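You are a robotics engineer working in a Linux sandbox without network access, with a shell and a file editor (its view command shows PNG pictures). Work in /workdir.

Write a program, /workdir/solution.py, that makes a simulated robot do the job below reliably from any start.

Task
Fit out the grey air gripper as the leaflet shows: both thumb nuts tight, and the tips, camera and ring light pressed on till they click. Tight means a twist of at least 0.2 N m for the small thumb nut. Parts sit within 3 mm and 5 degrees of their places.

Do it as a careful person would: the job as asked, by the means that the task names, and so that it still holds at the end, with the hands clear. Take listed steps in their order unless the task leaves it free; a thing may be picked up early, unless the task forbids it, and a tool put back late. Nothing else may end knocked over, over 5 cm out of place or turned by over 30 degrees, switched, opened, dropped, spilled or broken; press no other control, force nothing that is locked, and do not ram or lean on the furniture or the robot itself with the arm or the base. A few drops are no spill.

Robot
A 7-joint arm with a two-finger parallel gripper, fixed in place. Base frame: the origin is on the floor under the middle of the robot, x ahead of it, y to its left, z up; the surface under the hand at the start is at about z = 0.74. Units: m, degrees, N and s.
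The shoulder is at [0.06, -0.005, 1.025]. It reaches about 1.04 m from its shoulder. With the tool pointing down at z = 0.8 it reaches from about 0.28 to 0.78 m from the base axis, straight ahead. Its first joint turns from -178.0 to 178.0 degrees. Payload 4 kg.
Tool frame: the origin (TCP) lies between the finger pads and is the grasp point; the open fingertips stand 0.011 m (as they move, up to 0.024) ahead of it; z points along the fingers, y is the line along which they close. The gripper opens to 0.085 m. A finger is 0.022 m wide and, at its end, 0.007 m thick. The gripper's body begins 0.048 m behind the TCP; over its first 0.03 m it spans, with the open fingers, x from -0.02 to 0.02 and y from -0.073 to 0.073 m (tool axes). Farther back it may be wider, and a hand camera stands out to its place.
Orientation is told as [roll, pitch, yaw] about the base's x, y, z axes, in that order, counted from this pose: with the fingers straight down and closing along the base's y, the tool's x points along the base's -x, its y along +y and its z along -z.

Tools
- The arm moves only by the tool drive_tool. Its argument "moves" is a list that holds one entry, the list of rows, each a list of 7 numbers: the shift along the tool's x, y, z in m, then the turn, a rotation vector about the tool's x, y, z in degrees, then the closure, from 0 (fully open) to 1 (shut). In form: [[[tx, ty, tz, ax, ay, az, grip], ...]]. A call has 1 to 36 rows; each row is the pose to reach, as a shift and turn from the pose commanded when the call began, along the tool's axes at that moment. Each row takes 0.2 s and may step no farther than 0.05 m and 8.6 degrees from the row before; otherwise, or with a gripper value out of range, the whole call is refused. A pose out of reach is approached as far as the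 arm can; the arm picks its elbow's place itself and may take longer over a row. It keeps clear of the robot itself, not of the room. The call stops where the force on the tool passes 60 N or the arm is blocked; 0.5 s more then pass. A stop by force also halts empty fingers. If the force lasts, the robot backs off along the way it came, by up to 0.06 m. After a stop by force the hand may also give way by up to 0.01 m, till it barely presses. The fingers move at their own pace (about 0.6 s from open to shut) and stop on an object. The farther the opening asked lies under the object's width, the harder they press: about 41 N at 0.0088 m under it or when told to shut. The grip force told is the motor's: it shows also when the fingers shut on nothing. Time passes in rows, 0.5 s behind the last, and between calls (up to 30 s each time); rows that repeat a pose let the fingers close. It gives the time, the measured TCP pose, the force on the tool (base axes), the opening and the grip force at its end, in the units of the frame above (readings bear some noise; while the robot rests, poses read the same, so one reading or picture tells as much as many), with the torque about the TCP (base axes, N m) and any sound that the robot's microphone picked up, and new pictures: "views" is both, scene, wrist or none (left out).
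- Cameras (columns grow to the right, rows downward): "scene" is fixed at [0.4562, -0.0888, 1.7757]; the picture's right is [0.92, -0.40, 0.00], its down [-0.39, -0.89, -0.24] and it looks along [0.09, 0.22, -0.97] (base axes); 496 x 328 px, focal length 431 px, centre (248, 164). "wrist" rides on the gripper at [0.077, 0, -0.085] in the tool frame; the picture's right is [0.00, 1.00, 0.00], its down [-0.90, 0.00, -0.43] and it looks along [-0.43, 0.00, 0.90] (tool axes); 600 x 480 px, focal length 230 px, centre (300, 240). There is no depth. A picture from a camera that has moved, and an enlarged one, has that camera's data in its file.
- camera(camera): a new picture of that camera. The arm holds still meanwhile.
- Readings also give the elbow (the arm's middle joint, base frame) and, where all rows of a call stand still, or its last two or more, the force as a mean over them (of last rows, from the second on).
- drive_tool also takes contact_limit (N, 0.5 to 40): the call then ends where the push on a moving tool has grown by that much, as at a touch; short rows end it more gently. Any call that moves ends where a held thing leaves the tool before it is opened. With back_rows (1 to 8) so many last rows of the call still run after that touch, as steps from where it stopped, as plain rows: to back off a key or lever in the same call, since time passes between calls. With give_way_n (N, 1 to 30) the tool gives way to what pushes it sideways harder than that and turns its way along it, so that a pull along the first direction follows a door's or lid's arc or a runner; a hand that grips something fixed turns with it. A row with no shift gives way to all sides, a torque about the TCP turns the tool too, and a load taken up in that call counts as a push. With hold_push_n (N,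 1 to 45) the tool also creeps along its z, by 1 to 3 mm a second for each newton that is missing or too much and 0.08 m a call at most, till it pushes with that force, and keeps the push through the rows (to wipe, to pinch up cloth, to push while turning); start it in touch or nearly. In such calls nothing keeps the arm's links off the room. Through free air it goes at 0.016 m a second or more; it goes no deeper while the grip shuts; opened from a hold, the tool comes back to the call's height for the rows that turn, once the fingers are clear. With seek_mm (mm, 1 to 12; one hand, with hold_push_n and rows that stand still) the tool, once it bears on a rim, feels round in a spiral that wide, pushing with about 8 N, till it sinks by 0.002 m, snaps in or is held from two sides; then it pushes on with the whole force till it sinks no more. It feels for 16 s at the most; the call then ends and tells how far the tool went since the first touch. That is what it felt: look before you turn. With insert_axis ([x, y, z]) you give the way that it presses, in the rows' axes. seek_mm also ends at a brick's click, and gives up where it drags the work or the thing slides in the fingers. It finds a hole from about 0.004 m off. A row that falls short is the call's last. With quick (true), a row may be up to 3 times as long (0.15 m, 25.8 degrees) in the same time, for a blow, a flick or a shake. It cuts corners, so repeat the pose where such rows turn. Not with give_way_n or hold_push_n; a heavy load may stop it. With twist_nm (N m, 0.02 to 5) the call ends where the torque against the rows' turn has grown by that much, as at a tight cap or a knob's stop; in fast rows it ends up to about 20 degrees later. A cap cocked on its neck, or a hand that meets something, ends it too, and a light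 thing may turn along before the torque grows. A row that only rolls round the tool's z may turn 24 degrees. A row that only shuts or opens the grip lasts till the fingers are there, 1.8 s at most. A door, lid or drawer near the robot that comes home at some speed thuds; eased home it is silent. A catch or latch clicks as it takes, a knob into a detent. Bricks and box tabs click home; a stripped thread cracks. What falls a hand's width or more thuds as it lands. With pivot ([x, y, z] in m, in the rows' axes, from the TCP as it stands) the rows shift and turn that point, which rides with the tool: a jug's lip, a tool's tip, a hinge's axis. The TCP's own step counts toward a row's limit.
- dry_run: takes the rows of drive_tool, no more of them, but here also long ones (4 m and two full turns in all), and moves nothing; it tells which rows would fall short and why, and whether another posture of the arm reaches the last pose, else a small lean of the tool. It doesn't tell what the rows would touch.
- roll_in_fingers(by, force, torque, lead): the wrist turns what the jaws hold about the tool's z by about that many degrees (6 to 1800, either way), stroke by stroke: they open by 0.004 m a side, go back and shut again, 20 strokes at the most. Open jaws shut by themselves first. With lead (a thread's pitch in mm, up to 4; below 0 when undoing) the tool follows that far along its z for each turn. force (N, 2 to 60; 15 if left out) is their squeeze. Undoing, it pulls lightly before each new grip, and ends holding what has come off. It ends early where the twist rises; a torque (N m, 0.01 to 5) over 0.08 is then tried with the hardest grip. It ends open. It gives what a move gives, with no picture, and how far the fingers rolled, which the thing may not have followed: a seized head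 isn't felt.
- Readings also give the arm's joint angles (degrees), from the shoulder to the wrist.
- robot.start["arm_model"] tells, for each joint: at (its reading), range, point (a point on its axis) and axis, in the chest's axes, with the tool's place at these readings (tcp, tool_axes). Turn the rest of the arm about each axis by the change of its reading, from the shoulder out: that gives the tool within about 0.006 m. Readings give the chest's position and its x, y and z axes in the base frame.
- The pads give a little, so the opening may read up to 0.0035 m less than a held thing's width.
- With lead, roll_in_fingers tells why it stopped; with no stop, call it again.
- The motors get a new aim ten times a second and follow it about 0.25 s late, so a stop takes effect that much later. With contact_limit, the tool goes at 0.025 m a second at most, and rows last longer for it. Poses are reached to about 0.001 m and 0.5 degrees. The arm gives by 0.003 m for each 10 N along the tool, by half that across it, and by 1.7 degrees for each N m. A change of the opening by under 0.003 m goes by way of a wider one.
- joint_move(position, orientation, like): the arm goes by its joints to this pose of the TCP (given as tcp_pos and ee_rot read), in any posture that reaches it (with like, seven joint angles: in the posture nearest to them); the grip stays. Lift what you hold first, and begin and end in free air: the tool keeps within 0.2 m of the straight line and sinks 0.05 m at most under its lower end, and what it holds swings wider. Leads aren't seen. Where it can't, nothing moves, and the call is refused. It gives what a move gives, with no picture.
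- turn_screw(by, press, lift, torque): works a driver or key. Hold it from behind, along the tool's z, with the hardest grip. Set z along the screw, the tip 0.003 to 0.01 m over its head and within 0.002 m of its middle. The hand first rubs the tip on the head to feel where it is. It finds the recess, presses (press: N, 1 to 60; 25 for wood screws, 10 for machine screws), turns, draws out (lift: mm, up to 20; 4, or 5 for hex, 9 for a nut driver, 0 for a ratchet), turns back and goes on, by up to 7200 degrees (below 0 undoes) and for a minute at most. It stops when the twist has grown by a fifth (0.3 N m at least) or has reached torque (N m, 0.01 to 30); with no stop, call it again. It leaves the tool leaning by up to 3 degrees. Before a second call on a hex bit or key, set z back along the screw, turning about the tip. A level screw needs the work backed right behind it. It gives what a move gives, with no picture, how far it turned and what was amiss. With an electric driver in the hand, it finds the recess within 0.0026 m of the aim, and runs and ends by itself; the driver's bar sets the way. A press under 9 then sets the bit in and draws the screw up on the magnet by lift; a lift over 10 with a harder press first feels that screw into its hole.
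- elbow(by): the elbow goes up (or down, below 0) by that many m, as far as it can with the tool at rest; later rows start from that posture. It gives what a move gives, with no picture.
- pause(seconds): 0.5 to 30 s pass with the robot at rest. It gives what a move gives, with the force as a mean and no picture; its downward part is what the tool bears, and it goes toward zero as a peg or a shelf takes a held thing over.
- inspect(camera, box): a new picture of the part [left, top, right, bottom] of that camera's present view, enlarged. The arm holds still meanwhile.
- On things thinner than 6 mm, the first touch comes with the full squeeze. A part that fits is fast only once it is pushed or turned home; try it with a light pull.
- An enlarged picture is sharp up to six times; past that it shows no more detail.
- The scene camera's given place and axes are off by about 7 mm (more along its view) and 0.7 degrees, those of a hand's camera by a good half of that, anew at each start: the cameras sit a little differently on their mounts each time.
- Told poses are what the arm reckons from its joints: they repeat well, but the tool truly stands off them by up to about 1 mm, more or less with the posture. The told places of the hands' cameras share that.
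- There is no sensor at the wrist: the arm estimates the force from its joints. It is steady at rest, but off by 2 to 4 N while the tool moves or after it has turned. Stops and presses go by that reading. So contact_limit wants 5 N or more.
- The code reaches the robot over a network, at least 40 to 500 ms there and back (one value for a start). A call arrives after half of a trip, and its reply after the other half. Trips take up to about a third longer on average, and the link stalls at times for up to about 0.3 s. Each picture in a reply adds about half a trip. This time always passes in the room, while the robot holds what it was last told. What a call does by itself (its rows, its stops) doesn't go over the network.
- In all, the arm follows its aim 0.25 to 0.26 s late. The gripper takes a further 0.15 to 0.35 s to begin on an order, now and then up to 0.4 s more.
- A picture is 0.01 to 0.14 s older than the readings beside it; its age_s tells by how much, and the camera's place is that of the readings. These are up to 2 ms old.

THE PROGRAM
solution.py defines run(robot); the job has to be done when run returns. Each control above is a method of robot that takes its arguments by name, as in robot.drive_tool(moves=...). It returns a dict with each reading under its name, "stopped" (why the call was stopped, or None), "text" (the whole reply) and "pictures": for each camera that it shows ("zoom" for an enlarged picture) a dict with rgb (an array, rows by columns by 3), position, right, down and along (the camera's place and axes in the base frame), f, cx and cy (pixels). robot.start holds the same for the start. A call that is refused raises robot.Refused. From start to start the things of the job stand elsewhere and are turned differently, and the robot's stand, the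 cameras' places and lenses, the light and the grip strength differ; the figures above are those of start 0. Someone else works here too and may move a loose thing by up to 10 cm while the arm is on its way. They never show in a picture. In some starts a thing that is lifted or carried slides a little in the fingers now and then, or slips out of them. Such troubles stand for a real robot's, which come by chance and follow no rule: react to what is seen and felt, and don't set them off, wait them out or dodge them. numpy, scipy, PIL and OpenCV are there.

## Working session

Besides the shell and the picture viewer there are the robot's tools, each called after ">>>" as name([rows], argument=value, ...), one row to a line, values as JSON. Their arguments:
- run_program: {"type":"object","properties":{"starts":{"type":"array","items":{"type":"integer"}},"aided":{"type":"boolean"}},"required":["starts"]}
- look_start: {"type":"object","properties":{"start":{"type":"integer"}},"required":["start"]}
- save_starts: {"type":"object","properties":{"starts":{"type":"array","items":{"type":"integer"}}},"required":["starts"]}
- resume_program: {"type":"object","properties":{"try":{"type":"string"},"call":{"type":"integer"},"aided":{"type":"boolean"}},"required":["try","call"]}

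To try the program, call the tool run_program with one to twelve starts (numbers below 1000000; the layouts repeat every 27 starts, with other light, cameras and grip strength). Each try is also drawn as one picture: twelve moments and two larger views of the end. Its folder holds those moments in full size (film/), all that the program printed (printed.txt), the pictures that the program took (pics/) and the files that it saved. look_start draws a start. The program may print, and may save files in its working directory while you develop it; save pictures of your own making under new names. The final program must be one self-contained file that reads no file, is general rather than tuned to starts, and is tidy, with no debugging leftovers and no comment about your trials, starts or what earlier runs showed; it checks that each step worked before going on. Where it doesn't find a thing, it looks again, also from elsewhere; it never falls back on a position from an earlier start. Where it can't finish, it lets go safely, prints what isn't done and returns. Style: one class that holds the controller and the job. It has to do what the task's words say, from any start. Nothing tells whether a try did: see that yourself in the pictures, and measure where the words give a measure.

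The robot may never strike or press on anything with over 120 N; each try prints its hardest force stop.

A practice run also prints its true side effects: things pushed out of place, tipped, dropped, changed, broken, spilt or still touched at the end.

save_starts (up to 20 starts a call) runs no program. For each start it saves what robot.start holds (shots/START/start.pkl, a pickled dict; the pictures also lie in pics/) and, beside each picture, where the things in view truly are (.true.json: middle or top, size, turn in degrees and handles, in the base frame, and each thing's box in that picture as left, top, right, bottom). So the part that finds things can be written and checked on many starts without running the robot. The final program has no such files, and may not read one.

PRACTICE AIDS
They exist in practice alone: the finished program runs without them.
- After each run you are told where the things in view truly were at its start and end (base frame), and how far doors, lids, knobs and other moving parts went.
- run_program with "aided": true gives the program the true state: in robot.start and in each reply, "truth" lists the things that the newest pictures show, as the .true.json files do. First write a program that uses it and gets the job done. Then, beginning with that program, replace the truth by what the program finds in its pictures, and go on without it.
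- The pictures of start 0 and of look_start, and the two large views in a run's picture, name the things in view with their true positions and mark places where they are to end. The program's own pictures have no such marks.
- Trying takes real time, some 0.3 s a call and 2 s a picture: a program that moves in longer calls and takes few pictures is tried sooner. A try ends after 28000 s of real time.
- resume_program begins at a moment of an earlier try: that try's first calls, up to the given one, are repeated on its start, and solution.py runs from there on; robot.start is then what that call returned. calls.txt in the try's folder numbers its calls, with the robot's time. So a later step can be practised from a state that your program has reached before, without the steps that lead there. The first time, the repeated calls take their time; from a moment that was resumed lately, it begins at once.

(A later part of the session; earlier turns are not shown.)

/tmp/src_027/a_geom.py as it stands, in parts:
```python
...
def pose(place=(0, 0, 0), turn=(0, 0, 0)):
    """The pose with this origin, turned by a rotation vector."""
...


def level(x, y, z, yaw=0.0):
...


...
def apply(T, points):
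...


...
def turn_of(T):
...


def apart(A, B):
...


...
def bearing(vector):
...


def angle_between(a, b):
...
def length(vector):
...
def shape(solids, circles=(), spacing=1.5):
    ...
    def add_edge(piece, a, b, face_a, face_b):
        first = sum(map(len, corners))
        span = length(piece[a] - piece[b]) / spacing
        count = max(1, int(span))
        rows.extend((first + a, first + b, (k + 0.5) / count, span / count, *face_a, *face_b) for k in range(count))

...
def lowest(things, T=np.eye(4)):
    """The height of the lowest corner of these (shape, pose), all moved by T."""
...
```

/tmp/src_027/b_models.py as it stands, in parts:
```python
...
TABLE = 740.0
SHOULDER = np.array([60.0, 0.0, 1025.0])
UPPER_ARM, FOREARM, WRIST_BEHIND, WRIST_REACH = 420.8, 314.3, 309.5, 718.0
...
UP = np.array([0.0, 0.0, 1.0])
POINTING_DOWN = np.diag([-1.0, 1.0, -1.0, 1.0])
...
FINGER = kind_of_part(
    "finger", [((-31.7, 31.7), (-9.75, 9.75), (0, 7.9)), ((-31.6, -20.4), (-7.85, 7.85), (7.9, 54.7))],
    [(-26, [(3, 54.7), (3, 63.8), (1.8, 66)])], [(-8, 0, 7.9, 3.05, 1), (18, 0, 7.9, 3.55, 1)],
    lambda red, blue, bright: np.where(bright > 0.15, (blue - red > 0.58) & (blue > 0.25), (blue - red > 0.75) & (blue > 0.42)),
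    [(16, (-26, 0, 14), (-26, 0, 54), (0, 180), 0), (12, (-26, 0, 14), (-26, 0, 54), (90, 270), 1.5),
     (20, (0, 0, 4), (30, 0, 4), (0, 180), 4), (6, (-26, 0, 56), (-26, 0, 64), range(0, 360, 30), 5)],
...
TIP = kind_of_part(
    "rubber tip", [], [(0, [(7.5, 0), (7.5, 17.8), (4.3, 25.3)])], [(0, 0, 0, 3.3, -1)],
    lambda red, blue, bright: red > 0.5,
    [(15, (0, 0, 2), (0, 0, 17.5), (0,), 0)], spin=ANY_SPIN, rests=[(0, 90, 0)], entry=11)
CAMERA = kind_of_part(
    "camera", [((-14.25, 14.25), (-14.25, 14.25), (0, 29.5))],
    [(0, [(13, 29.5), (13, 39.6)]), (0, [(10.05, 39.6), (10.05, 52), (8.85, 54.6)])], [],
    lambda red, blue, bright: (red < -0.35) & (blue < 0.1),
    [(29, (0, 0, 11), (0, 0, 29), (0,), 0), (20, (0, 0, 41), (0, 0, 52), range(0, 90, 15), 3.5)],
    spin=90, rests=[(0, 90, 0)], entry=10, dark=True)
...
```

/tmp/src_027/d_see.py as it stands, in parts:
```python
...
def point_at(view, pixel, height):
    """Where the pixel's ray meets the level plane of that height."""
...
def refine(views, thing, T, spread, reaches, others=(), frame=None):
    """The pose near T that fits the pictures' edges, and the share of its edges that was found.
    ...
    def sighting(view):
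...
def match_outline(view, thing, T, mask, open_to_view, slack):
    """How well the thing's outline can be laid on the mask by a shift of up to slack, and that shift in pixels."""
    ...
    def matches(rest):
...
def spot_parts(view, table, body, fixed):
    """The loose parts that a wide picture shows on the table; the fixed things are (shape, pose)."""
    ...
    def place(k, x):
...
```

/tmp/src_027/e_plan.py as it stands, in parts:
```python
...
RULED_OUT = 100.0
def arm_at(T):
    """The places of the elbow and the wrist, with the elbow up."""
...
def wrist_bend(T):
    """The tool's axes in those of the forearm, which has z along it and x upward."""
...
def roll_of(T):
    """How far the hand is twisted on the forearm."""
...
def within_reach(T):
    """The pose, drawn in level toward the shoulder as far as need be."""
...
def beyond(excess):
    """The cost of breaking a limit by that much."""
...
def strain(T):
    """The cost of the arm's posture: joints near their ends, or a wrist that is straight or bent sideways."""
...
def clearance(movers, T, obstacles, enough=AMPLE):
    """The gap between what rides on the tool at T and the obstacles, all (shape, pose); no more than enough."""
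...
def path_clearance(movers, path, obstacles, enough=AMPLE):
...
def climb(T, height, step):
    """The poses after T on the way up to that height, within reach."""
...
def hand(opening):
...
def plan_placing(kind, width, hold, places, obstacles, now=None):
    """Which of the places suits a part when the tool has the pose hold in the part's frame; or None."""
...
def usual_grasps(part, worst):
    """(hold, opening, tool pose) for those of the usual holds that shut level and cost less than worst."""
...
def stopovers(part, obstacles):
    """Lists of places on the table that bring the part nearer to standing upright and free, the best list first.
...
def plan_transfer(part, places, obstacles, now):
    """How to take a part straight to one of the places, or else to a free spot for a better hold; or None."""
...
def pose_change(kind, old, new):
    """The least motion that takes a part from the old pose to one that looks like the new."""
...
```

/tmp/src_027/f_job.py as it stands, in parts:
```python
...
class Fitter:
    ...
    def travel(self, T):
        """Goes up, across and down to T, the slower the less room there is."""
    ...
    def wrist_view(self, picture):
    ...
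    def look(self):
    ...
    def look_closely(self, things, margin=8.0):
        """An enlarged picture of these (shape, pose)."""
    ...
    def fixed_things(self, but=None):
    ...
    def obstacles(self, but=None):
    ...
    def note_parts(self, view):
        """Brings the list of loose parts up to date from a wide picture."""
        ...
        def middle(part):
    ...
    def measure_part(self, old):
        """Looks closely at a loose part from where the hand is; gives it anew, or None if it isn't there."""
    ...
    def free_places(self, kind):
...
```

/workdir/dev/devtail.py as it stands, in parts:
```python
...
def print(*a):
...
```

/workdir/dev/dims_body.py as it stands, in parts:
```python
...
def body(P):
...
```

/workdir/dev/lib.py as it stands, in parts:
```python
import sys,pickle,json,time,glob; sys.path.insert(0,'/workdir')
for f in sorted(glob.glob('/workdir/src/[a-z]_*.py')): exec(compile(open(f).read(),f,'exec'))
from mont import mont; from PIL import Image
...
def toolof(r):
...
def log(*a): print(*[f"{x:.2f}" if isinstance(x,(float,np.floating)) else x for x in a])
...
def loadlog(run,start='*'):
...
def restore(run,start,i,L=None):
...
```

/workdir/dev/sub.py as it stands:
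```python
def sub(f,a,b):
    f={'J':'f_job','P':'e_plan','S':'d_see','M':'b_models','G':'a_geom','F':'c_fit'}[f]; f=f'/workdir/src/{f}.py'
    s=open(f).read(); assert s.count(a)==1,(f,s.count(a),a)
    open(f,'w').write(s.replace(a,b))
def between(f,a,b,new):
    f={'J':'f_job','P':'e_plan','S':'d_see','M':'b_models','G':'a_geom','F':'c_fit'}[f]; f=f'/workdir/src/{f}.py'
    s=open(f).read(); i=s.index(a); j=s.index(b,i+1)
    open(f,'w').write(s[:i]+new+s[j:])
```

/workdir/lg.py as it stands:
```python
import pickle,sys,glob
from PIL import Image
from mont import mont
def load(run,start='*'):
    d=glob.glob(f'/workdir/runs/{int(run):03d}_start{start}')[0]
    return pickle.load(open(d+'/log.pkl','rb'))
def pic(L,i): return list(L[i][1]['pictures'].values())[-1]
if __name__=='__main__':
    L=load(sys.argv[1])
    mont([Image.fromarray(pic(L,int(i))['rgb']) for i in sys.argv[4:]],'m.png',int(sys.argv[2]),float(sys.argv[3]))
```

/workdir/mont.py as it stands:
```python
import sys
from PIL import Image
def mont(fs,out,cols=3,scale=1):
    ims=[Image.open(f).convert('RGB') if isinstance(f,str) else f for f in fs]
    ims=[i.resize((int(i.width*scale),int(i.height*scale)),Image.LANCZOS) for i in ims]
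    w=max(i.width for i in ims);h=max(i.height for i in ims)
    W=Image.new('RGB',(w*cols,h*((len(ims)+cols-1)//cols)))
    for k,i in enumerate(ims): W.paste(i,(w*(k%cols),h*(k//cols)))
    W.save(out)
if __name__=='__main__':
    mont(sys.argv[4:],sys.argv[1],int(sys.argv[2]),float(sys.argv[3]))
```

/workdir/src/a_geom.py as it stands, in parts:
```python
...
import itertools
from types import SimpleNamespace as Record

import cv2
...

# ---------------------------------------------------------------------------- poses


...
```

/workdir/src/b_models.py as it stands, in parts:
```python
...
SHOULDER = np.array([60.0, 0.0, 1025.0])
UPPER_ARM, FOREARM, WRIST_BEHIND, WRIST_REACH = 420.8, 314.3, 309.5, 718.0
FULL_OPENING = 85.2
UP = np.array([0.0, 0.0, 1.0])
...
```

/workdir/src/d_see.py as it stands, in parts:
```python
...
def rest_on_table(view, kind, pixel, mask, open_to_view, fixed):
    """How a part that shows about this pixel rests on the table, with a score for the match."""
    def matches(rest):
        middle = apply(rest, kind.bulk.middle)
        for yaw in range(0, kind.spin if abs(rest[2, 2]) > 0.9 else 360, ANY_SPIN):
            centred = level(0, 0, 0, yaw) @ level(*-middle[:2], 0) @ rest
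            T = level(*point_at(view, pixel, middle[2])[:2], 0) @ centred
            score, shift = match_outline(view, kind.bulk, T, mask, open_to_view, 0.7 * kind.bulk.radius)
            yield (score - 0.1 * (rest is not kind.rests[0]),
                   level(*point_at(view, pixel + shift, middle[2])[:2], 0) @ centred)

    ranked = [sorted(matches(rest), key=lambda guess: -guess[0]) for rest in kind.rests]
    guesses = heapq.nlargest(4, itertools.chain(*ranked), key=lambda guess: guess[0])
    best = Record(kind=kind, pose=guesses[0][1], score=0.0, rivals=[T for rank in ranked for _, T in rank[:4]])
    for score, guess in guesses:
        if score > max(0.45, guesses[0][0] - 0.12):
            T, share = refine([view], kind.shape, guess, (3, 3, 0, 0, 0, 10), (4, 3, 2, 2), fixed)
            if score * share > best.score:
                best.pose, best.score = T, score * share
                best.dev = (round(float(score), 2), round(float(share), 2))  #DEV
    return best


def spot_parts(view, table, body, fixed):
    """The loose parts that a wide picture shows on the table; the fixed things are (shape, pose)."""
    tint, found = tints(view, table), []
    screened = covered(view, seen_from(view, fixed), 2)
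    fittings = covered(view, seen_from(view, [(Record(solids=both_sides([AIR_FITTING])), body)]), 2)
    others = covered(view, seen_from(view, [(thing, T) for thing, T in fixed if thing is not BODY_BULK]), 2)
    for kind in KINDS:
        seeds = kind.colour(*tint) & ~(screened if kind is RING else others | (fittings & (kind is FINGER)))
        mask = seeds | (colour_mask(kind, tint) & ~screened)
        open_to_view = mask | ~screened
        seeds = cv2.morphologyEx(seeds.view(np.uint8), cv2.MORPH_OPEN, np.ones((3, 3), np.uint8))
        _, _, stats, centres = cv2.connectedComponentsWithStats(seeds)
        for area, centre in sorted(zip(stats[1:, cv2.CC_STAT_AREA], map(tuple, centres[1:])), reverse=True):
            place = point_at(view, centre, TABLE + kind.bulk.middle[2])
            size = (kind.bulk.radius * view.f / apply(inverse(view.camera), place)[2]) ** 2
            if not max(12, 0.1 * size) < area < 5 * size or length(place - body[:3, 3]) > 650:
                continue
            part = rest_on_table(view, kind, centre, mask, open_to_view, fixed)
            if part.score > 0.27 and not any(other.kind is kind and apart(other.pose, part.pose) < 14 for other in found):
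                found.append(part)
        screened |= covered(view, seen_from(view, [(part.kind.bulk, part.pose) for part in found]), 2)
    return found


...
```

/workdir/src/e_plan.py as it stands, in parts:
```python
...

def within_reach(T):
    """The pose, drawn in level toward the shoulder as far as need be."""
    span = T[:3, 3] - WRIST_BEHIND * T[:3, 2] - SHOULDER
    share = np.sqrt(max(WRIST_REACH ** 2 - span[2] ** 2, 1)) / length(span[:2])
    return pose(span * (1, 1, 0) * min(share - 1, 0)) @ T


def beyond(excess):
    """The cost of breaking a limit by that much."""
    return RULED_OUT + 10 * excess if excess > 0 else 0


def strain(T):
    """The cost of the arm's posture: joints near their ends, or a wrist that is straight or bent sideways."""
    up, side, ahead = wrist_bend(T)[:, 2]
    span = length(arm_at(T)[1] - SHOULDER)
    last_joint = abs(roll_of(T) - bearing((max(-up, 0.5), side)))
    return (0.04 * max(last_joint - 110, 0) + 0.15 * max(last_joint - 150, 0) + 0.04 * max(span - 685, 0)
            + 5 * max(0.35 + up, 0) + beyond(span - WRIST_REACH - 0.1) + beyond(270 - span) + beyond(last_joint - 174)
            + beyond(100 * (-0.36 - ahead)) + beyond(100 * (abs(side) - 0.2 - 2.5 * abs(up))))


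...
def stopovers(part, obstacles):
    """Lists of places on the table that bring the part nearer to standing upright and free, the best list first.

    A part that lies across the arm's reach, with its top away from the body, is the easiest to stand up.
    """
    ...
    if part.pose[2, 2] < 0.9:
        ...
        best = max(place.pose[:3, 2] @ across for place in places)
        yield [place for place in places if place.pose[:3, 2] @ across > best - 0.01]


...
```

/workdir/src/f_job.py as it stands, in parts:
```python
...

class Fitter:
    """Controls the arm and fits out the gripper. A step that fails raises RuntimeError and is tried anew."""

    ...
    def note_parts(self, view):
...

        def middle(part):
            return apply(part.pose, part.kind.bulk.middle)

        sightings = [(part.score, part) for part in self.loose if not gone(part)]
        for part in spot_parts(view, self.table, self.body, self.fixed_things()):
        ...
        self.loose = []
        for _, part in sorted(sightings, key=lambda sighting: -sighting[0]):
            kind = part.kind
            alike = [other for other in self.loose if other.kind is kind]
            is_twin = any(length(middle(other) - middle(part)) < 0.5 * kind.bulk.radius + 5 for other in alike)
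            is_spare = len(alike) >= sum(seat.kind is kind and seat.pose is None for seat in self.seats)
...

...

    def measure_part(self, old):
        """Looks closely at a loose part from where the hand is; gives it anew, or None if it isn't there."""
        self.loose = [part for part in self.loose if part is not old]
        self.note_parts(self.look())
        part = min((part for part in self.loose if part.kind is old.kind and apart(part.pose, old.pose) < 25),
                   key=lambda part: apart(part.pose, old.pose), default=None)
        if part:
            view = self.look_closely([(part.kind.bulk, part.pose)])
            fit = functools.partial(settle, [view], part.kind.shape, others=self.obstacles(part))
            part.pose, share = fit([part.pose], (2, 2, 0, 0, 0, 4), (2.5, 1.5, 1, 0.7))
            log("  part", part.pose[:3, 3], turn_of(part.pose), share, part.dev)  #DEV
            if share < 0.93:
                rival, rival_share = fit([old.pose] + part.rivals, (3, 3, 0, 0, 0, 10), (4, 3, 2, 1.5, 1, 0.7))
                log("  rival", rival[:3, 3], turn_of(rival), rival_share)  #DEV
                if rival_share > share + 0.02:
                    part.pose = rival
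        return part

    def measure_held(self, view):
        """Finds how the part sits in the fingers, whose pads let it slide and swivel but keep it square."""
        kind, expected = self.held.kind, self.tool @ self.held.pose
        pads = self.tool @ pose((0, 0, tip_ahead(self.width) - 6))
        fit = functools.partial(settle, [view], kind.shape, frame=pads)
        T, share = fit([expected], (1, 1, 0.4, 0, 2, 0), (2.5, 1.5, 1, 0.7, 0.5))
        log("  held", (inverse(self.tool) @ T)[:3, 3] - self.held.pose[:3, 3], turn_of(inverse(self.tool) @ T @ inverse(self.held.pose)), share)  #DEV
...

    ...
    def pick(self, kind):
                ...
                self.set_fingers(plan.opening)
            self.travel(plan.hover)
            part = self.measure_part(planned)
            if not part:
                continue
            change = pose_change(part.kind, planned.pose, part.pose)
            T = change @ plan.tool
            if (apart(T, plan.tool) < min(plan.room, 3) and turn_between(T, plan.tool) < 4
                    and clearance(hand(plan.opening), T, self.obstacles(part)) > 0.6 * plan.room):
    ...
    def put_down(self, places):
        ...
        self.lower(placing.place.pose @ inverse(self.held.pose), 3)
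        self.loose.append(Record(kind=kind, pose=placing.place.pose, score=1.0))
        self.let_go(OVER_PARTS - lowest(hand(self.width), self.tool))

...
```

```bash
cd /workdir/dev && export OMP_NUM_THREADS=1 OPENBLAS_NUM_THREADS=1 && cat t_lying.py; python - <<'E'
from lib import *
F,L=restore(27,31,519)
print('body',F.body[:3,3],bearing(F.body[:,0]),'leaf',F.leaflet[:3,3])
for p in F.loose: print(p.kind.name,p.pose[:3,3],p.pose[:3,2],p.score)
p=[p for p in F.loose if p.kind is TIP][0]
ob=F.obstacles(p)
so=list(stopovers(p,ob))
print(so[0][0].pose[:3,3])
gr=list(usual_grasps(p,RULED_OUT)); print(len(gr))
n=0
for hold,op,T in gr:
    pl=plan_placing(TIP,hold.width,hold.pose,so[0],ob)
    if pl and lowest(hand(hold.width),T)>TABLE+1.4:
        print(round(hold.cost,1),round(angle_between(T[:3,2],-UP)),round(strain(T),1),wrist_bend(T)[:,2],round(roll_of(T)),round(pl.cost,1),round(clearance(hand(op),T,ob),1),round(path_clearance(hand(op),climb(T,TABLE+210,12),ob),1))
E
```

```text
from t_plan import *
# random toppled parts: can a chain of transfers stand them up?
rng=np.random.default_rng(int(sys.argv[1]))
B=level(650,50,740,-90); fixed=[(BODY_BULK,B),(LEAFLET_BULK,B@level(0,260,0))]
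now=B@level(0,0,250,-90)@POINTING_DOWN
for kind in KINDS:
  for rest in kind.rests[1:]:
    for rep in range(3):
        while True:
            P=level(*apply(B,(rng.uniform(-250,250),rng.uniform(-250,100),0))[:2],0,rng.uniform(0,360))@rest
            if clearance([(kind.bulk,np.eye(4))],P,fixed,20)>15: break
        out=f'{kind.name} {rest[2,:3]} {(inverse(B)@P)[:2,3].round()}:'
        for step in range(5):
            t=time.time(); pl=plan_transfer(Record(kind=kind,pose=P),[],fixed,now); t=time.time()-t
            if not pl: out+=f' NONE {t:.0f}s'; break
            q=plan_placing(kind,pl.hold.width,pl.hold.pose,pl.places,fixed,pl.tool); P=q.place.pose
            out+=f' [{t:.0f}s c{pl.cost:.0f} h{pl.hold.cost:.1f} w{pl.hold.width} {angle_between(pl.tool[:3,2],-UP):.0f}>{angle_between(q.tool[:3,2],-UP):.0f} z{P[2,2]:.0f}]'
            if P[2,2]>0.9: break
            if kind.spin<360 and abs(P[2,2])<0.5: P=level(*P[:2,3],0,bearing(P[:,2]))@kind.rests[1]
        print(out,flush=True)
body [600.37 100.72 740.  ] -89.83587973126315 leaf [856.37  47.67 740.  ]
ring light [671.19  24.06 740.  ] [0. 0. 1.] 0.6950931266677203
camera [528.64  38.77 740.  ] [0. 0. 1.] 0.6233914979744481
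rubber tip [400.03 220.15 747.5 ] [-0.54  0.84  0.  ] 1.0
[400.03 220.15 740.  ]
504
3.2 45 2.7 [-0.63  0.6   0.49] -112 2.1 6.0 6.0
4.0 45 2.7 [-0.63  0.61  0.49] -112 2.1 6.0 6.0
4.0 60 3.6 [-0.67  0.7   0.26] -115 1.1 6.0 6.0
2.7 60 3.7 [-0.67  0.7   0.26] -115 1.1 6.0 6.0
3.2 45 0.0 [-0.63  0.6   0.49] 68 4.8 6.0 6.0
4.0 45 0.0 [-0.63  0.61  0.49] 68 4.8 6.0 6.0
3.2 30 0.0 [-0.57  0.46  0.68] 73 6.4 6.0 6.0
4.0 30 0.0 [-0.57  0.46  0.68] 73 6.4 6.0 6.0
```

```bash
cd /workdir/dev && export OMP_NUM_THREADS=1 OPENBLAS_NUM_THREADS=1 && python - <<'E'
from sub import *
sub('P','''        yield [place for place in places if place.pose[:3, 2] @ across > best - 0.01]
''','''        if part.pose[:3, 2] @ across < best - 0.1 or length((part.pose[:3, 3] - spot)[:2]) > 20:
            yield [place for place in places if place.pose[:3, 2] @ across > best - 0.01]
''')
between('P','def within_reach(T):','def beyond(','''def within_reach(T):
    """The pose, drawn in level toward the shoulder and with the wrist bent less, as far as need be."""
    span = T[:3, 3] - WRIST_BEHIND * T[:3, 2] - SHOULDER
    share = np.sqrt(max(WRIST_REACH ** 2 - span[2] ** 2, 1)) / length(span[:2])
    T = pose(span * (1, 1, 0) * min(share - 1, 0)) @ T
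    elbow, wrist = arm_at(T)
    cosine = T[:3, 2] @ (wrist - elbow) / FOREARM
    if cosine > np.cos(np.radians(WRIST_BEND + 1)):
        return T
    axis = np.cross(T[:3, 2], wrist - elbow) @ T[:3, :3]
    return within_reach(T @ pose(turn=axis / length(axis) * (np.degrees(np.arccos(cosine)) - WRIST_BEND)))


''')
sub('G','''UPPER_ARM, FOREARM, WRIST_BEHIND, WRIST_REACH = 420.8, 314.3, 309.5, 718.0
''','''UPPER_ARM, FOREARM, WRIST_BEHIND = 420.8, 314.3, 309.5
WRIST_REACH, WRIST_BEND = 718.0, 113.0
''') if 0 else None
sub('M','''UPPER_ARM, FOREARM, WRIST_BEHIND, WRIST_REACH = 420.8, 314.3, 309.5, 718.0
''','''UPPER_ARM, FOREARM, WRIST_BEHIND = 420.8, 314.3, 309.5
WRIST_REACH, WRIST_BEND = 718.0, 113.0
''')
sub('S','''        open_to_view = mask | ~screened
        seeds =''','''        open_to_view = mask | ~screened
        if kind is CAMERA:
            seeds = mask & (cv2.dilate(seeds.view(np.uint8), np.ones((21, 21), np.uint8)) > 0)
        seeds =''')
between('J','    def measure_part(self, old):','    def measure_held','''    def measure_part(self, old):
        """Looks closely at a loose part from where the hand is; gives it anew, or None if it isn't there."""
        kind = old.kind
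        self.loose = [part for part in self.loose if part is not old]
        self.note_parts(self.look())
        part = min((part for part in self.loose if part.kind is kind and offset(part, old) < 25),
                   key=lambda part: offset(part, old), default=old)
        view = self.look_closely([(kind.bulk, part.pose), (kind.bulk, old.pose)])
        fit = functools.partial(settle, [view], kind.shape, others=self.obstacles(part))
        T, share = fit([part.pose], (2, 2, 0, 0, 0, 4), (2.5, 1.5, 1, 0.7))
        log("  part", T[:3, 3], turn_of(T), share, part is old or part.dev)  #DEV
        if share < 0.93:
            rival, rival_share = fit([old.pose] + part.rivals, (3, 3, 0, 0, 0, 10), (4, 3, 2, 1.5, 1, 0.7))
            log("  rival", rival[:3, 3], turn_of(rival), rival_share)  #DEV
            if rival_share > share + 0.02:
                T, share = rival, rival_share
        if part is old:
            if share < 0.65:
                return None
            self.loose.append(old)
        part.pose = T
        return part

''')
sub('J','''        def middle(part):
            return apply(part.pose, part.kind.bulk.middle)

''','')
sub('J','length(middle(other) - middle(part)) <','offset(other, part) <')
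sub('J','''class Fitter:''','''def offset(part, other):
    """How far the middles of two parts are apart."""
    return length(apply(part.pose, part.kind.bulk.middle) - apply(other.pose, other.kind.bulk.middle))


class Fitter:''')
sub('J','''            self.travel(plan.hover)
            part = self.measure_part(planned)
            if not part:
                continue
            change = pose_change(part.kind, planned.pose, part.pose)
            T = change @ plan.tool
''','''            self.travel(plan.hover)
            expected, part = planned.pose, self.measure_part(planned)
            if not part:
                continue
            T = pose_change(part.kind, expected, part.pose) @ plan.tool
''')
E
python - <<'E'
from lib import *
F,L=restore(27,31,519)
p=[p for p in F.loose if p.kind is TIP][0]
t=time.time(); pl=plan_transfer(p,F.free_places(TIP),F.obstacles(p),F.tool); print(pl.cost,pl.places[0].pose[2,2],time.time()-t)
for st,i in ((42,412),(42,438),(44,51),(44,54),(44,57)):
    F,L=restore(27,st,i)
    v=F.wrist_view(L[i][2]['pictures']['wrist'])
    print(st,i,[(p.kind.name,p.pose[:3,3].round(),p.pose[2,:3].round(1),p.dev) for p in spot_parts(v,F.table,F.body,F.fixed_things()) if p.kind in (CAMERA,FINGER)])
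T=level(543,200,846,167)@pose(turn=(0,-30,0))@POINTING_DOWN
for P in [T]+climb(T,1020,35): print(P[:3,3],angle_between(P[:3,2],-UP),wrist_bend(P)[:,2])
E
```

```text
13.016467809883203 1.0 3.718898057937622
42 412 [('camera', array([779., 136., 740.]), array([0., 0., 1.]), (0.89, 0.82))]
42 438 [('camera', array([857., 172., 740.]), array([0., 0., 1.]), (0.85, 0.86))]
44 51 [('finger', array([ 504., -317.,  772.]), array([1., 0., 0.]), (0.78, 0.85)), ('finger', array([ 367., -472.,  740.]), array([0., 0., 1.]), (0.64, 0.45))]
44 54 [('finger', array([ 511., -311.,  740.]), array([0., 0., 1.]), (0.73, 0.41)), ('finger', array([ 365., -428.,  740.]), array([0., 0., 1.]), (0.48, 0.56))]
44 57 [('finger', array([ 503., -317.,  772.]), array([1., 0., 0.]), (0.68, 1.0)), ('camera', array([ 693., -354.,  740.]), array([0., 0., 1.]), (0.95, 0.82))]
[543. 200. 846.] 29.999999999999993 [-0.97 -0.23 -0.08]
[543.  200.  880.8] 29.999999999999993 [-0.96 -0.23 -0.15]
[543.  200.  915.6] 29.999999999999993 [-0.95 -0.23 -0.22]
[543.  200.  950.4] 29.999999999999993 [-0.92 -0.23 -0.3 ]
[543.  200.  985.2] 29.999999999999993 [-0.89 -0.23 -0.39]
[ 543.  200. 1020.] 24.922996968623746 [-0.92 -0.24 -0.32]
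```

```bash
cd /workdir/dev && export OMP_NUM_THREADS=1 OPENBLAS_NUM_THREADS=1 && python - <<'E'
from lib import *
import lib
orig=rest_on_table
def spy(view,kind,pixel,mask,otv,fixed):
    if kind is FINGER:
        print(' blob',np.round(pixel))
        for rest in kind.rests:
            middle = apply(rest, kind.bulk.middle); out=[]
            for yaw in range(0,360,15):
                centred = level(0, 0, 0, yaw) @ level(*-middle[:2], 0) @ rest
                T = level(*point_at(view, pixel, middle[2])[:2], 0) @ centred
                score, shift = match_outline(view, kind.bulk, T, mask, otv, 0.7 * kind.bulk.radius)
                out.append((score,level(*point_at(view, pixel + shift, middle[2])[:2], 0) @ centred))
            out.sort(key=lambda g:-g[0]); txt=''
            for s,g in out[:3]:
                T,sh=refine([view], kind.shape, g, (3, 3, 0, 0, 0, 10), (4, 3, 2, 2), fixed)
                txt+=f' | {s:.2f} {sh:.2f} {match_outline(view, kind.bulk, T, mask, otv, 1)[0]:.2f}'
            print('   ',rest[2,:3],txt)
    return orig(view,kind,pixel,mask,otv,fixed)
lib.rest_on_table=spy
for st,i in ((44,51),(44,54),(44,57)):
    F,L=restore(27,st,i)
    v=F.wrist_view(L[i][2]['pictures']['wrist'])
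    print(st,i); spot_parts(v,F.table,F.body,F.fixed_things())
print([j['range'] for j in L[0][2]['arm_model']['joints']] if 'joints' in L[0][2]['arm_model'] else L[0][2]['arm_model'])
L=loadlog(27,39); print(L[488][2]['joint angles'],np.degrees(np.arccos(wrist_bend(toolof(L[488][2]))[2,2])),L[570][2].get('joint angles'))
E
```

```text
44 51
 blob [ 42. 282.]
    [0. 0. 1.]  | 0.82 0.41 0.85 | 0.73 0.30 0.74 | 0.70 0.56 0.69
    [ 0.    1.   -0.03]  | 0.60 0.36 0.60 | 0.58 0.31 0.59 | 0.56 0.27 0.57
    [ 0.   -1.   -0.03]  | 0.57 0.33 0.59 | 0.56 0.14 0.56 | 0.55 0.21 0.55
    [1. 0. 0.]  | 0.88 0.85 0.93 | 0.84 0.87 0.89 | 0.72 0.85 0.93
 blob [299. 247.]
    [0. 0. 1.]  | 0.75 0.37 0.72 | 0.64 0.45 0.64 | 0.61 0.33 0.54
    [ 0.    1.   -0.03]  | 0.63 0.37 0.60 | 0.60 0.85 0.66 | 0.54 0.33 0.50
    [ 0.   -1.   -0.03]  | 0.59 0.36 0.53 | 0.58 0.55 0.57 | 0.56 0.50 0.49
    [1. 0. 0.]  | 0.69 0.59 0.69 | 0.68 0.38 0.65 | 0.61 0.36 0.58
44 54
 blob [301. 265.]
    [0. 0. 1.]  | 0.78 0.34 0.73 | 0.73 0.41 0.71 | 0.70 0.36 0.69
    [ 0.    1.   -0.03]  | 0.57 0.52 0.53 | 0.54 0.44 0.48 | 0.53 0.37 0.52
    [ 0.   -1.   -0.03]  | 0.58 0.47 0.55 | 0.57 0.47 0.55 | 0.51 0.45 0.47
    [1. 0. 0.]  | 0.76 0.86 0.83 | 0.70 0.87 0.83 | 0.66 0.56 0.63
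 blob [306. 107.]
    [0. 0. 1.]  | 0.55 0.48 0.57 | 0.50 0.41 0.50 | 0.48 0.48 0.54
    [ 0.    1.   -0.03]  | 0.51 0.53 0.50 | 0.49 0.97 0.60 | 0.48 0.43 0.50
    [ 0.   -1.   -0.03]  | 0.49 0.61 0.57 | 0.49 0.48 0.48 | 0.48 0.40 0.48
    [1. 0. 0.]  | 0.53 0.65 0.57 | 0.52 0.82 0.58 | 0.49 0.43 0.46
44 57
 blob [300. 222.]
    [0. 0. 1.]  | 0.74 0.43 0.74 | 0.70 0.50 0.80 | 0.56 0.36 0.56
    [ 0.    1.   -0.03]  | 0.46 0.22 0.44 | 0.44 0.27 0.38 | 0.44 0.21 0.42
    [ 0.   -1.   -0.03]  | 0.48 0.28 0.43 | 0.45 0.21 0.45 | 0.42 0.23 0.40
    [1. 0. 0.]  | 0.78 1.00 0.89 | 0.66 0.97 0.90 | 0.54 0.27 0.52
{'at': [-90.11, 16.62, 0.41, 81.66, -0.18, 81.84, -89.51], 'range': [[-175.0, 175.0], [-126.0, 126.0], [-175.0, 175.0], [2.0, 145.0], [-175.0, 175.0], [-117.0, 117.0], [-175.0, 175.0]], 'point': [[0.06, 0.0, -0.1284], [0.0546, 0.0, 0.0], [0.0481, -0.0602, 0.2016], [0.0544, -0.1204, 0.4032], [0.0589, -0.3267, 0.3731], [0.0581, -0.4315, 0.3579], [0.0584, -0.4312, 0.1904]], 'axis': [[0.0, 0.0, 1.0], [1.0, -0.002, 0.0], [0.0006, 0.2861, -0.9582], [1.0, -0.0089, -0.0021], [0.0091, 0.9895, 0.1441], [1.0, -0.0093, 0.0011], [-0.0011, -0.0021, 1.0]], 'slides': [False, False, False, False, False, False, False], 'tcp': [0.0586, -0.4309, 0.0484], 'tool_axes': [[-1.0, 0.0008, -0.0011], [0.0008, 1.0, 0.0021], [0.0011, 0.0021, -1.0]]}
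[9.7, 54.9, -25.8, 33.2, 5.8, 117.4, -40.3] 117.75669069799618 [10.3, 57.6, -21.4, 32.7, 2.7, 117.6, -31.5]
```

```bash
cd /workdir/dev && export OMP_NUM_THREADS=1 OPENBLAS_NUM_THREADS=1 && ls /tmp/sv_* | head -30 | tr '\n' ' '; (python t_parts.py 0 1 2 3 4 5 6 7 8 9 10 11 > /tmp/parts_before.txt 2>&1); python - <<'E'
from sub import *
sub('M','718.0, 113.0','718.0, 111.0')
sub('P','''    return within_reach(T @ pose(turn=axis / length(axis) * (np.degrees(np.arccos(cosine)) - WRIST_BEND)))''',
'''    return within_reach(T @ pose(turn=axis / length(axis) * (np.degrees(np.arccos(cosine)) - WRIST_BEND) / 2))''')
sub('P','beyond(100 * (-0.36 - ahead))','beyond(100 * (np.cos(np.radians(WRIST_BEND)) - ahead))')
between('S','    ranked = [sorted(matches','def spot_parts','''    guesses = sorted((guess for rest in kind.rests for guess in heapq.nlargest(4, matches(rest), key=first)),
                     key=first, reverse=True)
    best = Record(kind=kind, pose=guesses[0][1], score=0.0, rivals=[T for _, T in guesses])
    for score, guess in guesses:
        if score > max(0.45, best.score):
            T, share = refine([view], kind.shape, guess, (3, 3, 0, 0, 0, 10), (4, 3, 2, 2), fixed)
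            if score * share > best.score:
                best.pose, best.score = T, score * share
                best.dev = (round(float(score), 2), round(float(share), 2))  #DEV
    return best


''')
sub('G','''from types import SimpleNamespace as Record
''','''from operator import itemgetter
from types import SimpleNamespace as Record
''')
sub('G','''# ---------------------------------------------------------------------------- poses
''','''first = itemgetter(0)

# ---------------------------------------------------------------------------- poses
''')
sub('J','sorted(sightings, key=lambda sighting: -sighting[0])','sorted(sightings, key=first, reverse=True)')
sub('J','Record(kind=kind, pose=placing.place.pose, score=1.0)','Record(kind=kind, pose=placing.place.pose, score=1.0, rivals=[])')
E
python t_parts.py 0 1 2 3 4 5 6 7 8 9 10 11 > /tmp/parts_after.txt 2>&1; diff /tmp/parts_before.txt /tmp/parts_after.txt | cut -c1-220
```

```text
/tmp/sv_11_1.pkl /tmp/sv_11_11.pkl /tmp/sv_11_12.pkl /tmp/sv_11_13.pkl /tmp/sv_11_14.pkl /tmp/sv_11_15.pkl /tmp/sv_11_17.pkl /tmp/sv_11_4.pkl /tmp/sv_11_5.pkl /tmp/sv_11_6.pkl /tmp/sv_11_8.pkl /tmp/sv_11_9.pkl 
```

```bash
cd /workdir/dev && export OMP_NUM_THREADS=1 OPENBLAS_NUM_THREADS=1 && head -5 /tmp/parts_before.txt; grep -n "first" ../src/a_geom.py; sed -i 's/first = sum(map(len, corners))/base = sum(map(len, corners))/; s/(first + a, first + b,/(base + a, base + b,/' ../src/a_geom.py
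S="1 4 5 6 8 9 11 12 13 14 15 17"
mkdir -p /tmp/old && cp *.py /tmp/old/ && sed -i "s#/workdir/src/#/tmp/src_027/#" /tmp/old/lib.py
(cd /tmp/old; python t_parts.py $S > /tmp/parts_before.txt 2>&1) & python t_parts.py $S > /tmp/parts_after.txt 2>&1; wait;  diff /tmp/parts_before.txt /tmp/parts_after.txt | grep -v '^[0-9-]' | cut -c1-250
```

```text
Traceback (most recent call last):
  File "/workdir/dev/t_parts.py", line 26, in <module>
    W,v0,mount,body,leaf,table=survey(11,st)
                               ~~~~~~^^^^^^^
  File "/workdir/dev/t_parts.py", line 17, in survey
18:first = itemgetter(0)
100:        first = sum(map(len, corners))
103:        rows.extend((first + a, first + b, (k + 0.5) / count, span / count, *face_a, *face_b) for k in range(count))
< Traceback (most recent call last):
<   File "/tmp/old/t_parts.py", line 3, in <module>
<     from t_plan import LL,K,bodyof
<   File "/tmp/old/t_plan.py", line 2, in <module>
<     LL=pickle.load(open('layouts.pkl','rb'))
<                    ~~~~^^^^^^^^^^^^^^^^^^^^
< FileNotFoundError: [Errno 2] No such file or directory: 'layouts.pkl'
> start 1 5.0s
> finger       0.6 0.71 0.90 |       -        |       -        |  2.5 0.79 0.89 |  1.9 0.76 0.86 |  1.4 0.76 0.87
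> finger       1.8 0.84 0.75 |  1.3 0.79 0.92 |  0.7 0.81 0.91 |  2.1 0.77 0.84 |  1.7 0.79 0.71 |  1.5 0.80 0.93
> thumb nut    2.4 0.78 0.83 |  1.9 0.90 0.92 |  2.0 0.93 0.86 |       -        |  2.3 0.68 0.98 |  1.8 0.84 0.81
> rubber tip   0.9 0.67 0.96 |  0.7 0.72 0.96 |  1.0 0.81 1.00 |  0.8 0.66 0.98 |       -        |  1.4 0.64 0.97
> thumb nut    0.7 0.80 0.94 |  1.7 0.77 1.00 |  1.3 0.93 0.92 |  0.8 0.91 1.00 |  1.1 0.91 0.91 |  1.3 0.90 0.90
> rubber tip   1.8 0.73 0.95 |  1.3 0.77 0.97 |  1.1 0.82 0.97 |  1.5 0.68 0.80 |  1.7 0.80 0.98 |  1.6 0.86 0.97
> camera      17.4L0.69 0.96 |       -        |       -        |       -        |  2.3 0.88 0.77 |  4.1A0.82 0.82
> ring light        -        |       -        |       -        |       -        |  0.6 0.87 0.86 |  0.6 0.89 0.96
>  false: ['0 ring light [586. 173. 762.] 0.47 0.72', '2 ring light [555.  72. 762.] 0.46 0.93', '3 ring light [624.  10. 762.] 0.45 0.69']
> start 4 4.8s
> finger       0.7 0.82 0.77 |  1.6 0.72 0.78 |       -        |  0.7 0.84 0.87 |       -        |  1.0 0.82 0.74
> finger       1.4 0.79 0.92 |       -        |  0.4 0.51 0.95 |  0.7 0.80 0.92 |  0.2 0.72 0.90 |  1.5 0.75 0.95
> thumb nut    1.2 0.87 0.86 |  1.2 0.83 1.00 |  0.7 0.93 0.94 |  0.3 0.92 0.95 |  0.5 0.92 0.95 |  1.1 0.85 0.95
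> rubber tip  18.5L0.74 0.83 |  1.4 0.76 0.97 |       -        |       -        |  1.2 0.81 0.98 |  1.8 0.60 0.85
> thumb nut    2.7 0.86 0.84 |       -        |       -        |       -        |  0.7 0.92 0.99 |       -       
> rubber tip   1.1 0.81 1.00 |  0.1 0.70 0.98 |  0.6 0.84 1.00 |  0.6 0.74 0.96 |  1.2 0.73 0.98 |  1.5 0.78 0.99
> camera       0.9 0.81 0.89 |  1.2 0.73 0.88 |  0.7 0.74 0.87 |  0.9 0.84 0.84 |  0.2 0.81 0.90 |  1.4 0.64 0.72
> ring light   0.9 0.45 1.00 |  0.9 0.95 0.94 |  0.6 0.71 0.96 |  0.2 0.94 0.98 |  0.9 0.86 0.81 |  1.5 0.79 0.97
>  false: ['2 ring light [582. 140. 762.] 0.50 0.56', '2 ring light [570.  54. 762.] 0.47 0.67']
> start 5 4.4s
> finger       1.9 0.57 0.82 |  0.9 0.83 0.88 |       -        |       -        |  0.9 0.81 0.84 |  1.1 0.72 0.60
> finger       6.2 0.79 0.60 |       -        |       -        |       -        |       -        |       -       
> thumb nut    1.0 0.74 0.80 |  0.9 0.92 0.91 |  1.1 0.94 0.95 |  1.0 0.84 1.00 |  0.3 0.93 0.97 |  0.6 0.93 0.87
> rubber tip        -        |       -        |       -        |  1.6 0.70 0.96 |       -        |       -       
> thumb nut    1.8 0.83 0.81 |  1.1 0.90 0.90 |  0.9 0.90 0.85 |  0.9 0.87 1.00 |  0.1 0.93 0.99 |  0.3 0.73 1.00
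> rubber tip        -        |  1.1 0.71 0.89 |  1.1 0.81 0.96 |  1.3 0.77 0.83 |  1.1 0.87 0.97 |  0.8 0.82 0.96
> camera       2.5 0.81 0.80 |  0.4 0.48 0.82 |  0.3 0.66 0.77 |       -        |  0.5 0.77 0.84 |  0.3 0.66 0.77
> ring light        -        |  0.7 0.92 0.98 |  0.8 0.94 0.98 |  1.6 0.94 0.98 |  0.8 0.84 0.66 |  0.8 0.88 0.96
>  false: ['3 ring light [636. -47. 762.] 0.63 0.72', '4 ring light [647. -30. 762.] 0.52 0.70', '5 ring light [670. -26. 762.] 0.47 0.63']
> start 6 4.9s
> finger       2.2 0.79 0.83 |  1.5 0.86 0.94 |  1.6 0.85 0.85 |  1.8 0.77 0.95 |  1.6 0.84 0.74 |  1.9 0.72 0.95
> finger            -        |  3.8 0.73 0.80 |  1.9 0.81 0.79 |  2.0 0.81 0.85 |       -        |  3.6 0.83 0.84
> thumb nut    4.5 0.74 0.78 |  2.6 0.90 0.91 |       -        |       -        |  3.3 0.89 0.93 |  9.6L0.77 0.89
> rubber tip        -        |  2.3 0.74 0.96 |  2.5 0.84 0.97 |       -        |  2.8 0.85 0.96 |  3.6 0.63 0.79
> thumb nut    5.8 0.87 0.82 |  1.0 0.91 0.88 |  0.9 0.91 0.93 |  0.7 0.90 1.00 |  0.7 0.92 0.88 |  0.9 0.83 0.91
> rubber tip        -        |  1.0 0.84 0.96 |  1.0 0.94 0.97 |  0.7 0.77 0.90 |       -        |  0.7 0.85 0.87
> camera            -        |  1.1 0.74 0.71 |       -        |  1.4 0.78 0.81 |  1.5 0.86 0.87 |  2.0 0.61 0.80
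> ring light   5.4 0.92 0.98 |  2.3 0.90 0.98 |       -        |       -        |  2.1 0.91 0.76 |       -       
>  false: ['2 ring light [659. 146. 762.] 0.48 0.81', '2 ring light [561.  52. 762.] 0.51 0.78']
> start 8 5.5s
> finger       3.1 0.80 0.90 |  1.2 0.85 0.96 |  0.8 0.82 0.96 |  1.2 0.84 0.89 |  0.7 0.85 0.85 |  0.5 0.84 0.98
> finger            -        |  1.7 0.74 0.86 |  1.6 0.57 0.89 |  1.7 0.77 0.93 |  2.0 0.84 0.93 |  2.6 0.71 0.87
> thumb nut    3.2 0.82 0.95 |  0.5 0.84 0.92 |  0.3 0.89 0.88 |  0.5 0.95 0.95 |  0.7 0.85 0.94 |  0.7 0.84 1.00
> rubber tip   2.4 0.77 0.96 |  0.9 0.84 1.00 |       -        |  0.9 0.83 0.98 |  1.1 0.73 0.97 |  1.3 0.74 0.98
> thumb nut    4.0 0.87 0.95 |  1.2 0.85 1.00 |  1.1 0.89 0.89 |  1.2 0.88 1.00 |  1.4 0.90 0.99 |  2.1 0.88 0.94
> rubber tip   3.2 0.66 0.90 |  0.2 0.78 0.96 |  0.2 0.85 0.97 |  0.5 0.81 0.96 |  0.3 0.90 0.96 |  0.7 0.86 0.98
> camera       3.6 0.86 0.83 |  1.8 0.71 0.83 |  1.6 0.77 0.93 |  1.3 0.82 0.88 |  2.1 0.90 0.81 |  1.8 0.84 0.85
> ring light   3.2 0.89 0.99 |  0.2 0.93 0.99 |  0.0 0.87 0.87 |  0.5 0.92 0.99 |  0.5 0.93 0.95 |  0.6 0.84 0.87
>  false: ['0 ring light [694. 142. 740.] 0.45 0.61', '2 ring light [668. 157. 762.] 0.48 0.65']
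> start 9 5.3s
> finger       1.0 0.81 0.66 |       -        |  0.2 0.71 0.93 |  0.6 0.62 0.69 |  1.0 0.80 0.92 |  1.6 0.79 0.97
> finger       1.3 0.72 0.81 |       -        |       -        |  1.4 0.84 0.93 |       -        |  2.8 0.72 0.81
> thumb nut    1.4 0.85 0.97 |  1.4 0.95 0.90 |  1.0 0.96 0.97 |  0.8 0.85 1.00 |  0.1 0.94 0.94 |  0.5 0.78 1.00
> rubber tip   2.1 0.69 0.88 |  1.3 0.71 0.86 |  0.4 0.84 0.98 |  1.8 0.69 0.91 |  0.6 0.93 0.98 |  1.1 0.81 0.96
> thumb nut    2.1 0.88 0.85 |  0.7 0.91 0.98 |  0.5 0.91 0.99 |  0.3 0.85 0.87 |  0.5 0.94 0.96 |  0.5 0.80 1.00
> rubber tip   1.5 0.67 0.88 |  0.7 0.80 0.98 |  0.4 0.88 1.00 |  0.6 0.68 0.98 |  0.9 0.84 0.97 |  1.3 0.71 0.97
> camera       2.9 0.88 0.83 |  1.0 0.78 0.85 |  0.6 0.85 0.83 |  0.5 0.83 0.83 |  0.1 0.79 0.87 |  0.4 0.67 0.78
> ring light   1.4 0.91 0.98 |       -        |       -        |  1.5 0.95 0.95 |  2.1 0.93 0.99 |  1.5 0.95 0.99
>  false: ['1 ring light [582. 318. 762.] 0.47 1.00', '2 ring light [625.  22. 762.] 0.51 0.60']
> start 11 6.1s
> finger            -        |  0.8 0.71 0.86 |  1.7 0.72 0.88 |  1.6 0.76 0.85 |  1.3 0.86 0.89 |  1.8 0.70 0.80
> finger       1.8 0.78 0.80 |  0.6 0.74 0.79 |  0.9 0.85 0.72 |  0.8 0.75 0.80 |  0.5 0.85 0.94 |  0.8 0.79 0.92
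> thumb nut    0.6 0.77 0.99 |       -        |       -        |  0.5 0.89 0.95 |  5.7L0.80 0.85 |  0.4 0.88 0.90
> rubber tip   0.7 0.59 0.95 |  0.5 0.72 0.97 |  0.2 0.92 1.00 |  0.6 0.71 0.97 |  0.7 0.87 0.98 |  1.1 0.79 0.97
> thumb nut    5.9 0.83 0.75 |  1.2 0.72 0.90 |  5.7L0.77 0.84 |  2.0 0.86 0.89 |       -        |  1.9 0.91 0.94
> rubber tip   0.5 0.69 0.97 |  0.9 0.62 0.96 |  1.3 0.79 0.96 |  2.0 0.61 0.92 |  1.4 0.81 0.98 |  0.6 0.83 0.97
> camera       0.8 0.83 0.82 |  1.3 0.72 0.77 |  1.1 0.91 0.87 |  0.8 0.66 0.72 |  0.8 0.91 0.81 |  2.6 0.75 0.68
> ring light   0.7 0.94 0.98 |  0.5 0.93 0.97 |  0.8 0.93 0.84 |  1.8 0.92 0.99 |  1.6 0.92 0.98 |  1.0 0.89 0.89
>  false: ['1 ring light [ 644. -196.  762.] 0.51 0.79', '4 ring light [ 569. -225.  762.] 0.49 0.71']
> start 12 4.9s
> finger       3.4 0.78 0.72 |  1.4 0.86 0.98 |  1.2 0.88 0.95 |  0.6 0.83 0.80 |  0.9 0.84 0.85 |  0.4 0.83 0.96
> finger       5.0 0.69 0.82 |  3.0 0.75 0.83 |  2.8 0.52 0.75 |       -        |  1.5 0.78 0.92 |       -       
> thumb nut         -        |  0.9 0.78 1.00 |  0.7 0.93 0.92 |  0.8 0.91 1.00 |  0.4 0.92 0.95 |  0.5 0.92 0.92
> rubber tip   3.5 0.69 0.93 |  0.8 0.83 0.98 |       -        |  1.2 0.79 0.97 |  0.8 0.81 0.96 |  0.7 0.80 0.96
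> thumb nut         -        |  1.1 0.73 1.00 |       -        |  1.1 0.85 1.00 |  0.7 0.92 0.96 |       -       
> rubber tip  17.6L0.63 0.87 |  2.6 0.65 0.83 |  2.4 0.68 0.91 |  1.7 0.72 0.88 |       -        |  2.0 0.75 1.00
> camera       2.2 0.80 0.82 |       -        |       -        |  1.2 0.92 0.86 |  1.0 0.89 0.87 |  0.9 0.87 0.88
> ring light   3.6 0.90 0.99 |  1.2 0.93 0.99 |  0.8 0.94 0.97 |  0.5 0.90 0.99 |  0.7 0.91 0.80 |  1.3 0.92 0.85
>  false: ['4 camera [798. 664. 740.] 0.54 0.96', '5 ring light [ 668. -250.  762.] 0.48 0.86']
> start 13 6.0s
> finger       1.8 0.78 0.65 |  0.7 0.78 0.83 |  1.1 0.79 0.85 |  0.8 0.77 0.92 |  0.9 0.82 0.79 |  1.1 0.77 0.77
> finger       1.5 0.75 0.91 |  0.8 0.81 0.96 |  0.3 0.83 0.96 |  1.0 0.75 0.76 |  1.1 0.77 0.65 |  0.2 0.76 0.93
> thumb nut    0.4 0.75 0.83 |       -        |       -        |  1.9 0.91 0.83 |       -        |  1.9 0.84 0.84
> rubber tip        -        |  0.4 0.78 0.87 |  0.8 0.68 0.95 |       -        |  0.4 0.85 0.95 |  1.3 0.87 0.93
> thumb nut    4.7 0.81 0.81 |       -        | 18.6L0.48 0.87 |       -        |       -        |       -       
> rubber tip   3.6 0.61 0.80 |  1.7 0.60 0.80 |  1.9 0.63 1.00 |  1.5 0.62 0.77 |  1.4 0.76 0.96 |  1.9 0.83 0.96
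> camera       1.3 0.78 0.80 |  0.4 0.58 0.82 |  0.2 0.70 0.85 |  0.9 0.68 0.81 |  0.4 0.83 0.77 |  0.4 0.76 0.77
> ring light        -        |  0.8 0.93 0.98 |  0.9 0.93 0.98 |  0.4 0.94 0.98 |  1.8 0.84 0.68 |  2.1 0.90 0.95
>  false: ['2 ring light [1107.  183.  762.] 0.49 0.65']
> start 14 5.2s
> finger       2.0 0.88 0.78 |  1.3 0.75 0.87 |  1.1 0.81 0.84 |  2.6 0.73 0.83 |  1.6 0.86 0.86 |  1.7 0.82 0.96
> finger       1.1 0.84 0.79 |  0.9 0.73 0.94 |  0.3 0.79 0.94 |  1.5 0.64 0.88 |  1.6 0.83 0.91 |  1.2 0.78 0.93
> thumb nut    0.4 0.88 1.00 |  1.2 0.85 1.00 |  0.9 0.95 1.00 |  0.9 0.87 0.97 |  1.1 0.95 0.99 |  1.5 0.67 1.00
> rubber tip   0.8 0.73 0.96 |  0.8 0.65 0.98 |  0.4 0.80 0.98 |  0.8 0.63 0.95 |  1.3 0.85 0.98 |  0.9 0.81 0.98
> thumb nut    1.3 0.84 0.94 |  0.5 0.90 0.99 |  0.8 0.93 1.00 |  0.8 0.82 1.00 |  1.5 0.91 0.98 |  1.2 0.81 0.97
> rubber tip   1.2 0.65 0.97 |  0.6 0.87 0.97 |  1.2 0.94 0.96 |  1.2 0.69 0.98 |       -        |  1.9 0.83 0.99
> camera       1.7 0.88 0.79 |  0.8 0.82 0.75 |  1.1 0.88 0.79 |  0.5 0.83 0.86 |       -        |  0.6 0.91 0.84
> ring light   0.7 0.91 0.98 |       -        |       -        |  0.4 0.92 0.99 |  2.0 0.93 0.98 |  0.9 0.96 0.99
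>  false: ['4 ring light [605. 170. 762.] 0.53 1.00', '5 ring light [1120.  440.  740.] 0.80 0.40']
> start 15 5.0s
> finger       0.9 0.79 0.76 |  0.9 0.79 0.92 |  0.7 0.79 0.85 |  0.5 0.77 0.99 |  0.4 0.83 0.95 |  0.4 0.79 0.90
> finger       1.1 0.77 0.86 |       -        |       -        |  1.3 0.85 0.89 |  0.6 0.83 0.89 |  0.8 0.84 0.87
> thumb nut    4.7 0.83 0.84 |  5.7L0.86 0.92 |  2.3 0.89 0.85 |  5.7L0.82 0.88 |       -        |  1.9 0.91 0.93
> rubber tip   1.9 0.74 0.97 |  1.5 0.77 0.97 |  1.4 0.85 0.98 |  0.8 0.76 0.94 |  0.7 0.85 0.98 |  0.9 0.85 1.00
> thumb nut    2.1 0.88 0.94 |  1.1 0.69 0.94 |  0.6 0.75 1.00 |  1.1 0.85 1.00 |  1.0 0.93 1.00 |  1.6 0.86 1.00
> rubber tip  15.2L0.61 0.99 |  1.8 0.81 0.98 |  1.5 0.87 0.97 |  0.8 0.87 1.00 |  0.6 0.92 0.97 |  1.4 0.77 0.96
> camera            -        |  1.7 0.87 0.77 |  1.3 0.89 0.80 |  1.1 0.93 0.83 |       -        |  1.0 0.93 0.86
> ring light   1.4 0.90 1.00 |  1.1 0.85 0.91 |  0.6 0.89 0.79 |  1.1 0.87 0.92 |  1.1 0.84 1.00 |  1.2 0.92 1.00
>  false: ['0 ring light [ 587. -173.  762.] 0.45 0.67', '2 ring light [ 575. -128.  762.] 0.48 0.63']
> start 17 6.2s
> finger       1.2 0.71 0.74 |  1.4 0.81 0.98 |  1.5 0.85 0.84 |  1.6 0.75 0.82 |  1.5 0.80 0.62 |  0.9 0.81 0.88
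> finger            -        |  3.2 0.73 0.73 |  1.2 0.69 0.75 |  1.9 0.75 0.79 |       -        |  8.0 0.76 0.73
> thumb nut    2.2 0.79 0.79 |  0.6 0.70 1.00 |  0.7 0.87 0.95 |  1.8 0.90 1.00 |  1.1 0.94 0.91 |  1.1 0.89 0.85
> rubber tip   3.6 0.48 0.82 |  0.7 0.74 0.95 |  1.0 0.78 0.95 |  1.3 0.83 0.93 |  1.5 0.72 0.96 |  0.8 0.73 0.84
> thumb nut         -        |  1.6 0.78 0.93 |       -        |  1.5 0.88 0.81 |  0.9 0.87 1.00 |  1.3 0.68 1.00
> rubber tip        -        |  2.5 0.62 0.74 |       -        |       -        |  0.4 0.86 0.97 |       -       
> camera      16.0L0.71 0.91 |  0.6 0.87 0.79 |  1.5 0.88 0.74 |  1.5 0.86 0.82 |  2.0 0.87 0.73 |  1.7 0.86 0.76
> ring light   2.7 0.96 0.98 |  1.1 0.94 0.97 |  0.3 0.91 0.91 |  1.3 0.94 0.98 |  0.5 0.94 0.98 |  0.6 0.92 0.99
>  false: ['5 ring light [ 409. -455.  762.] 0.53 0.69']
```

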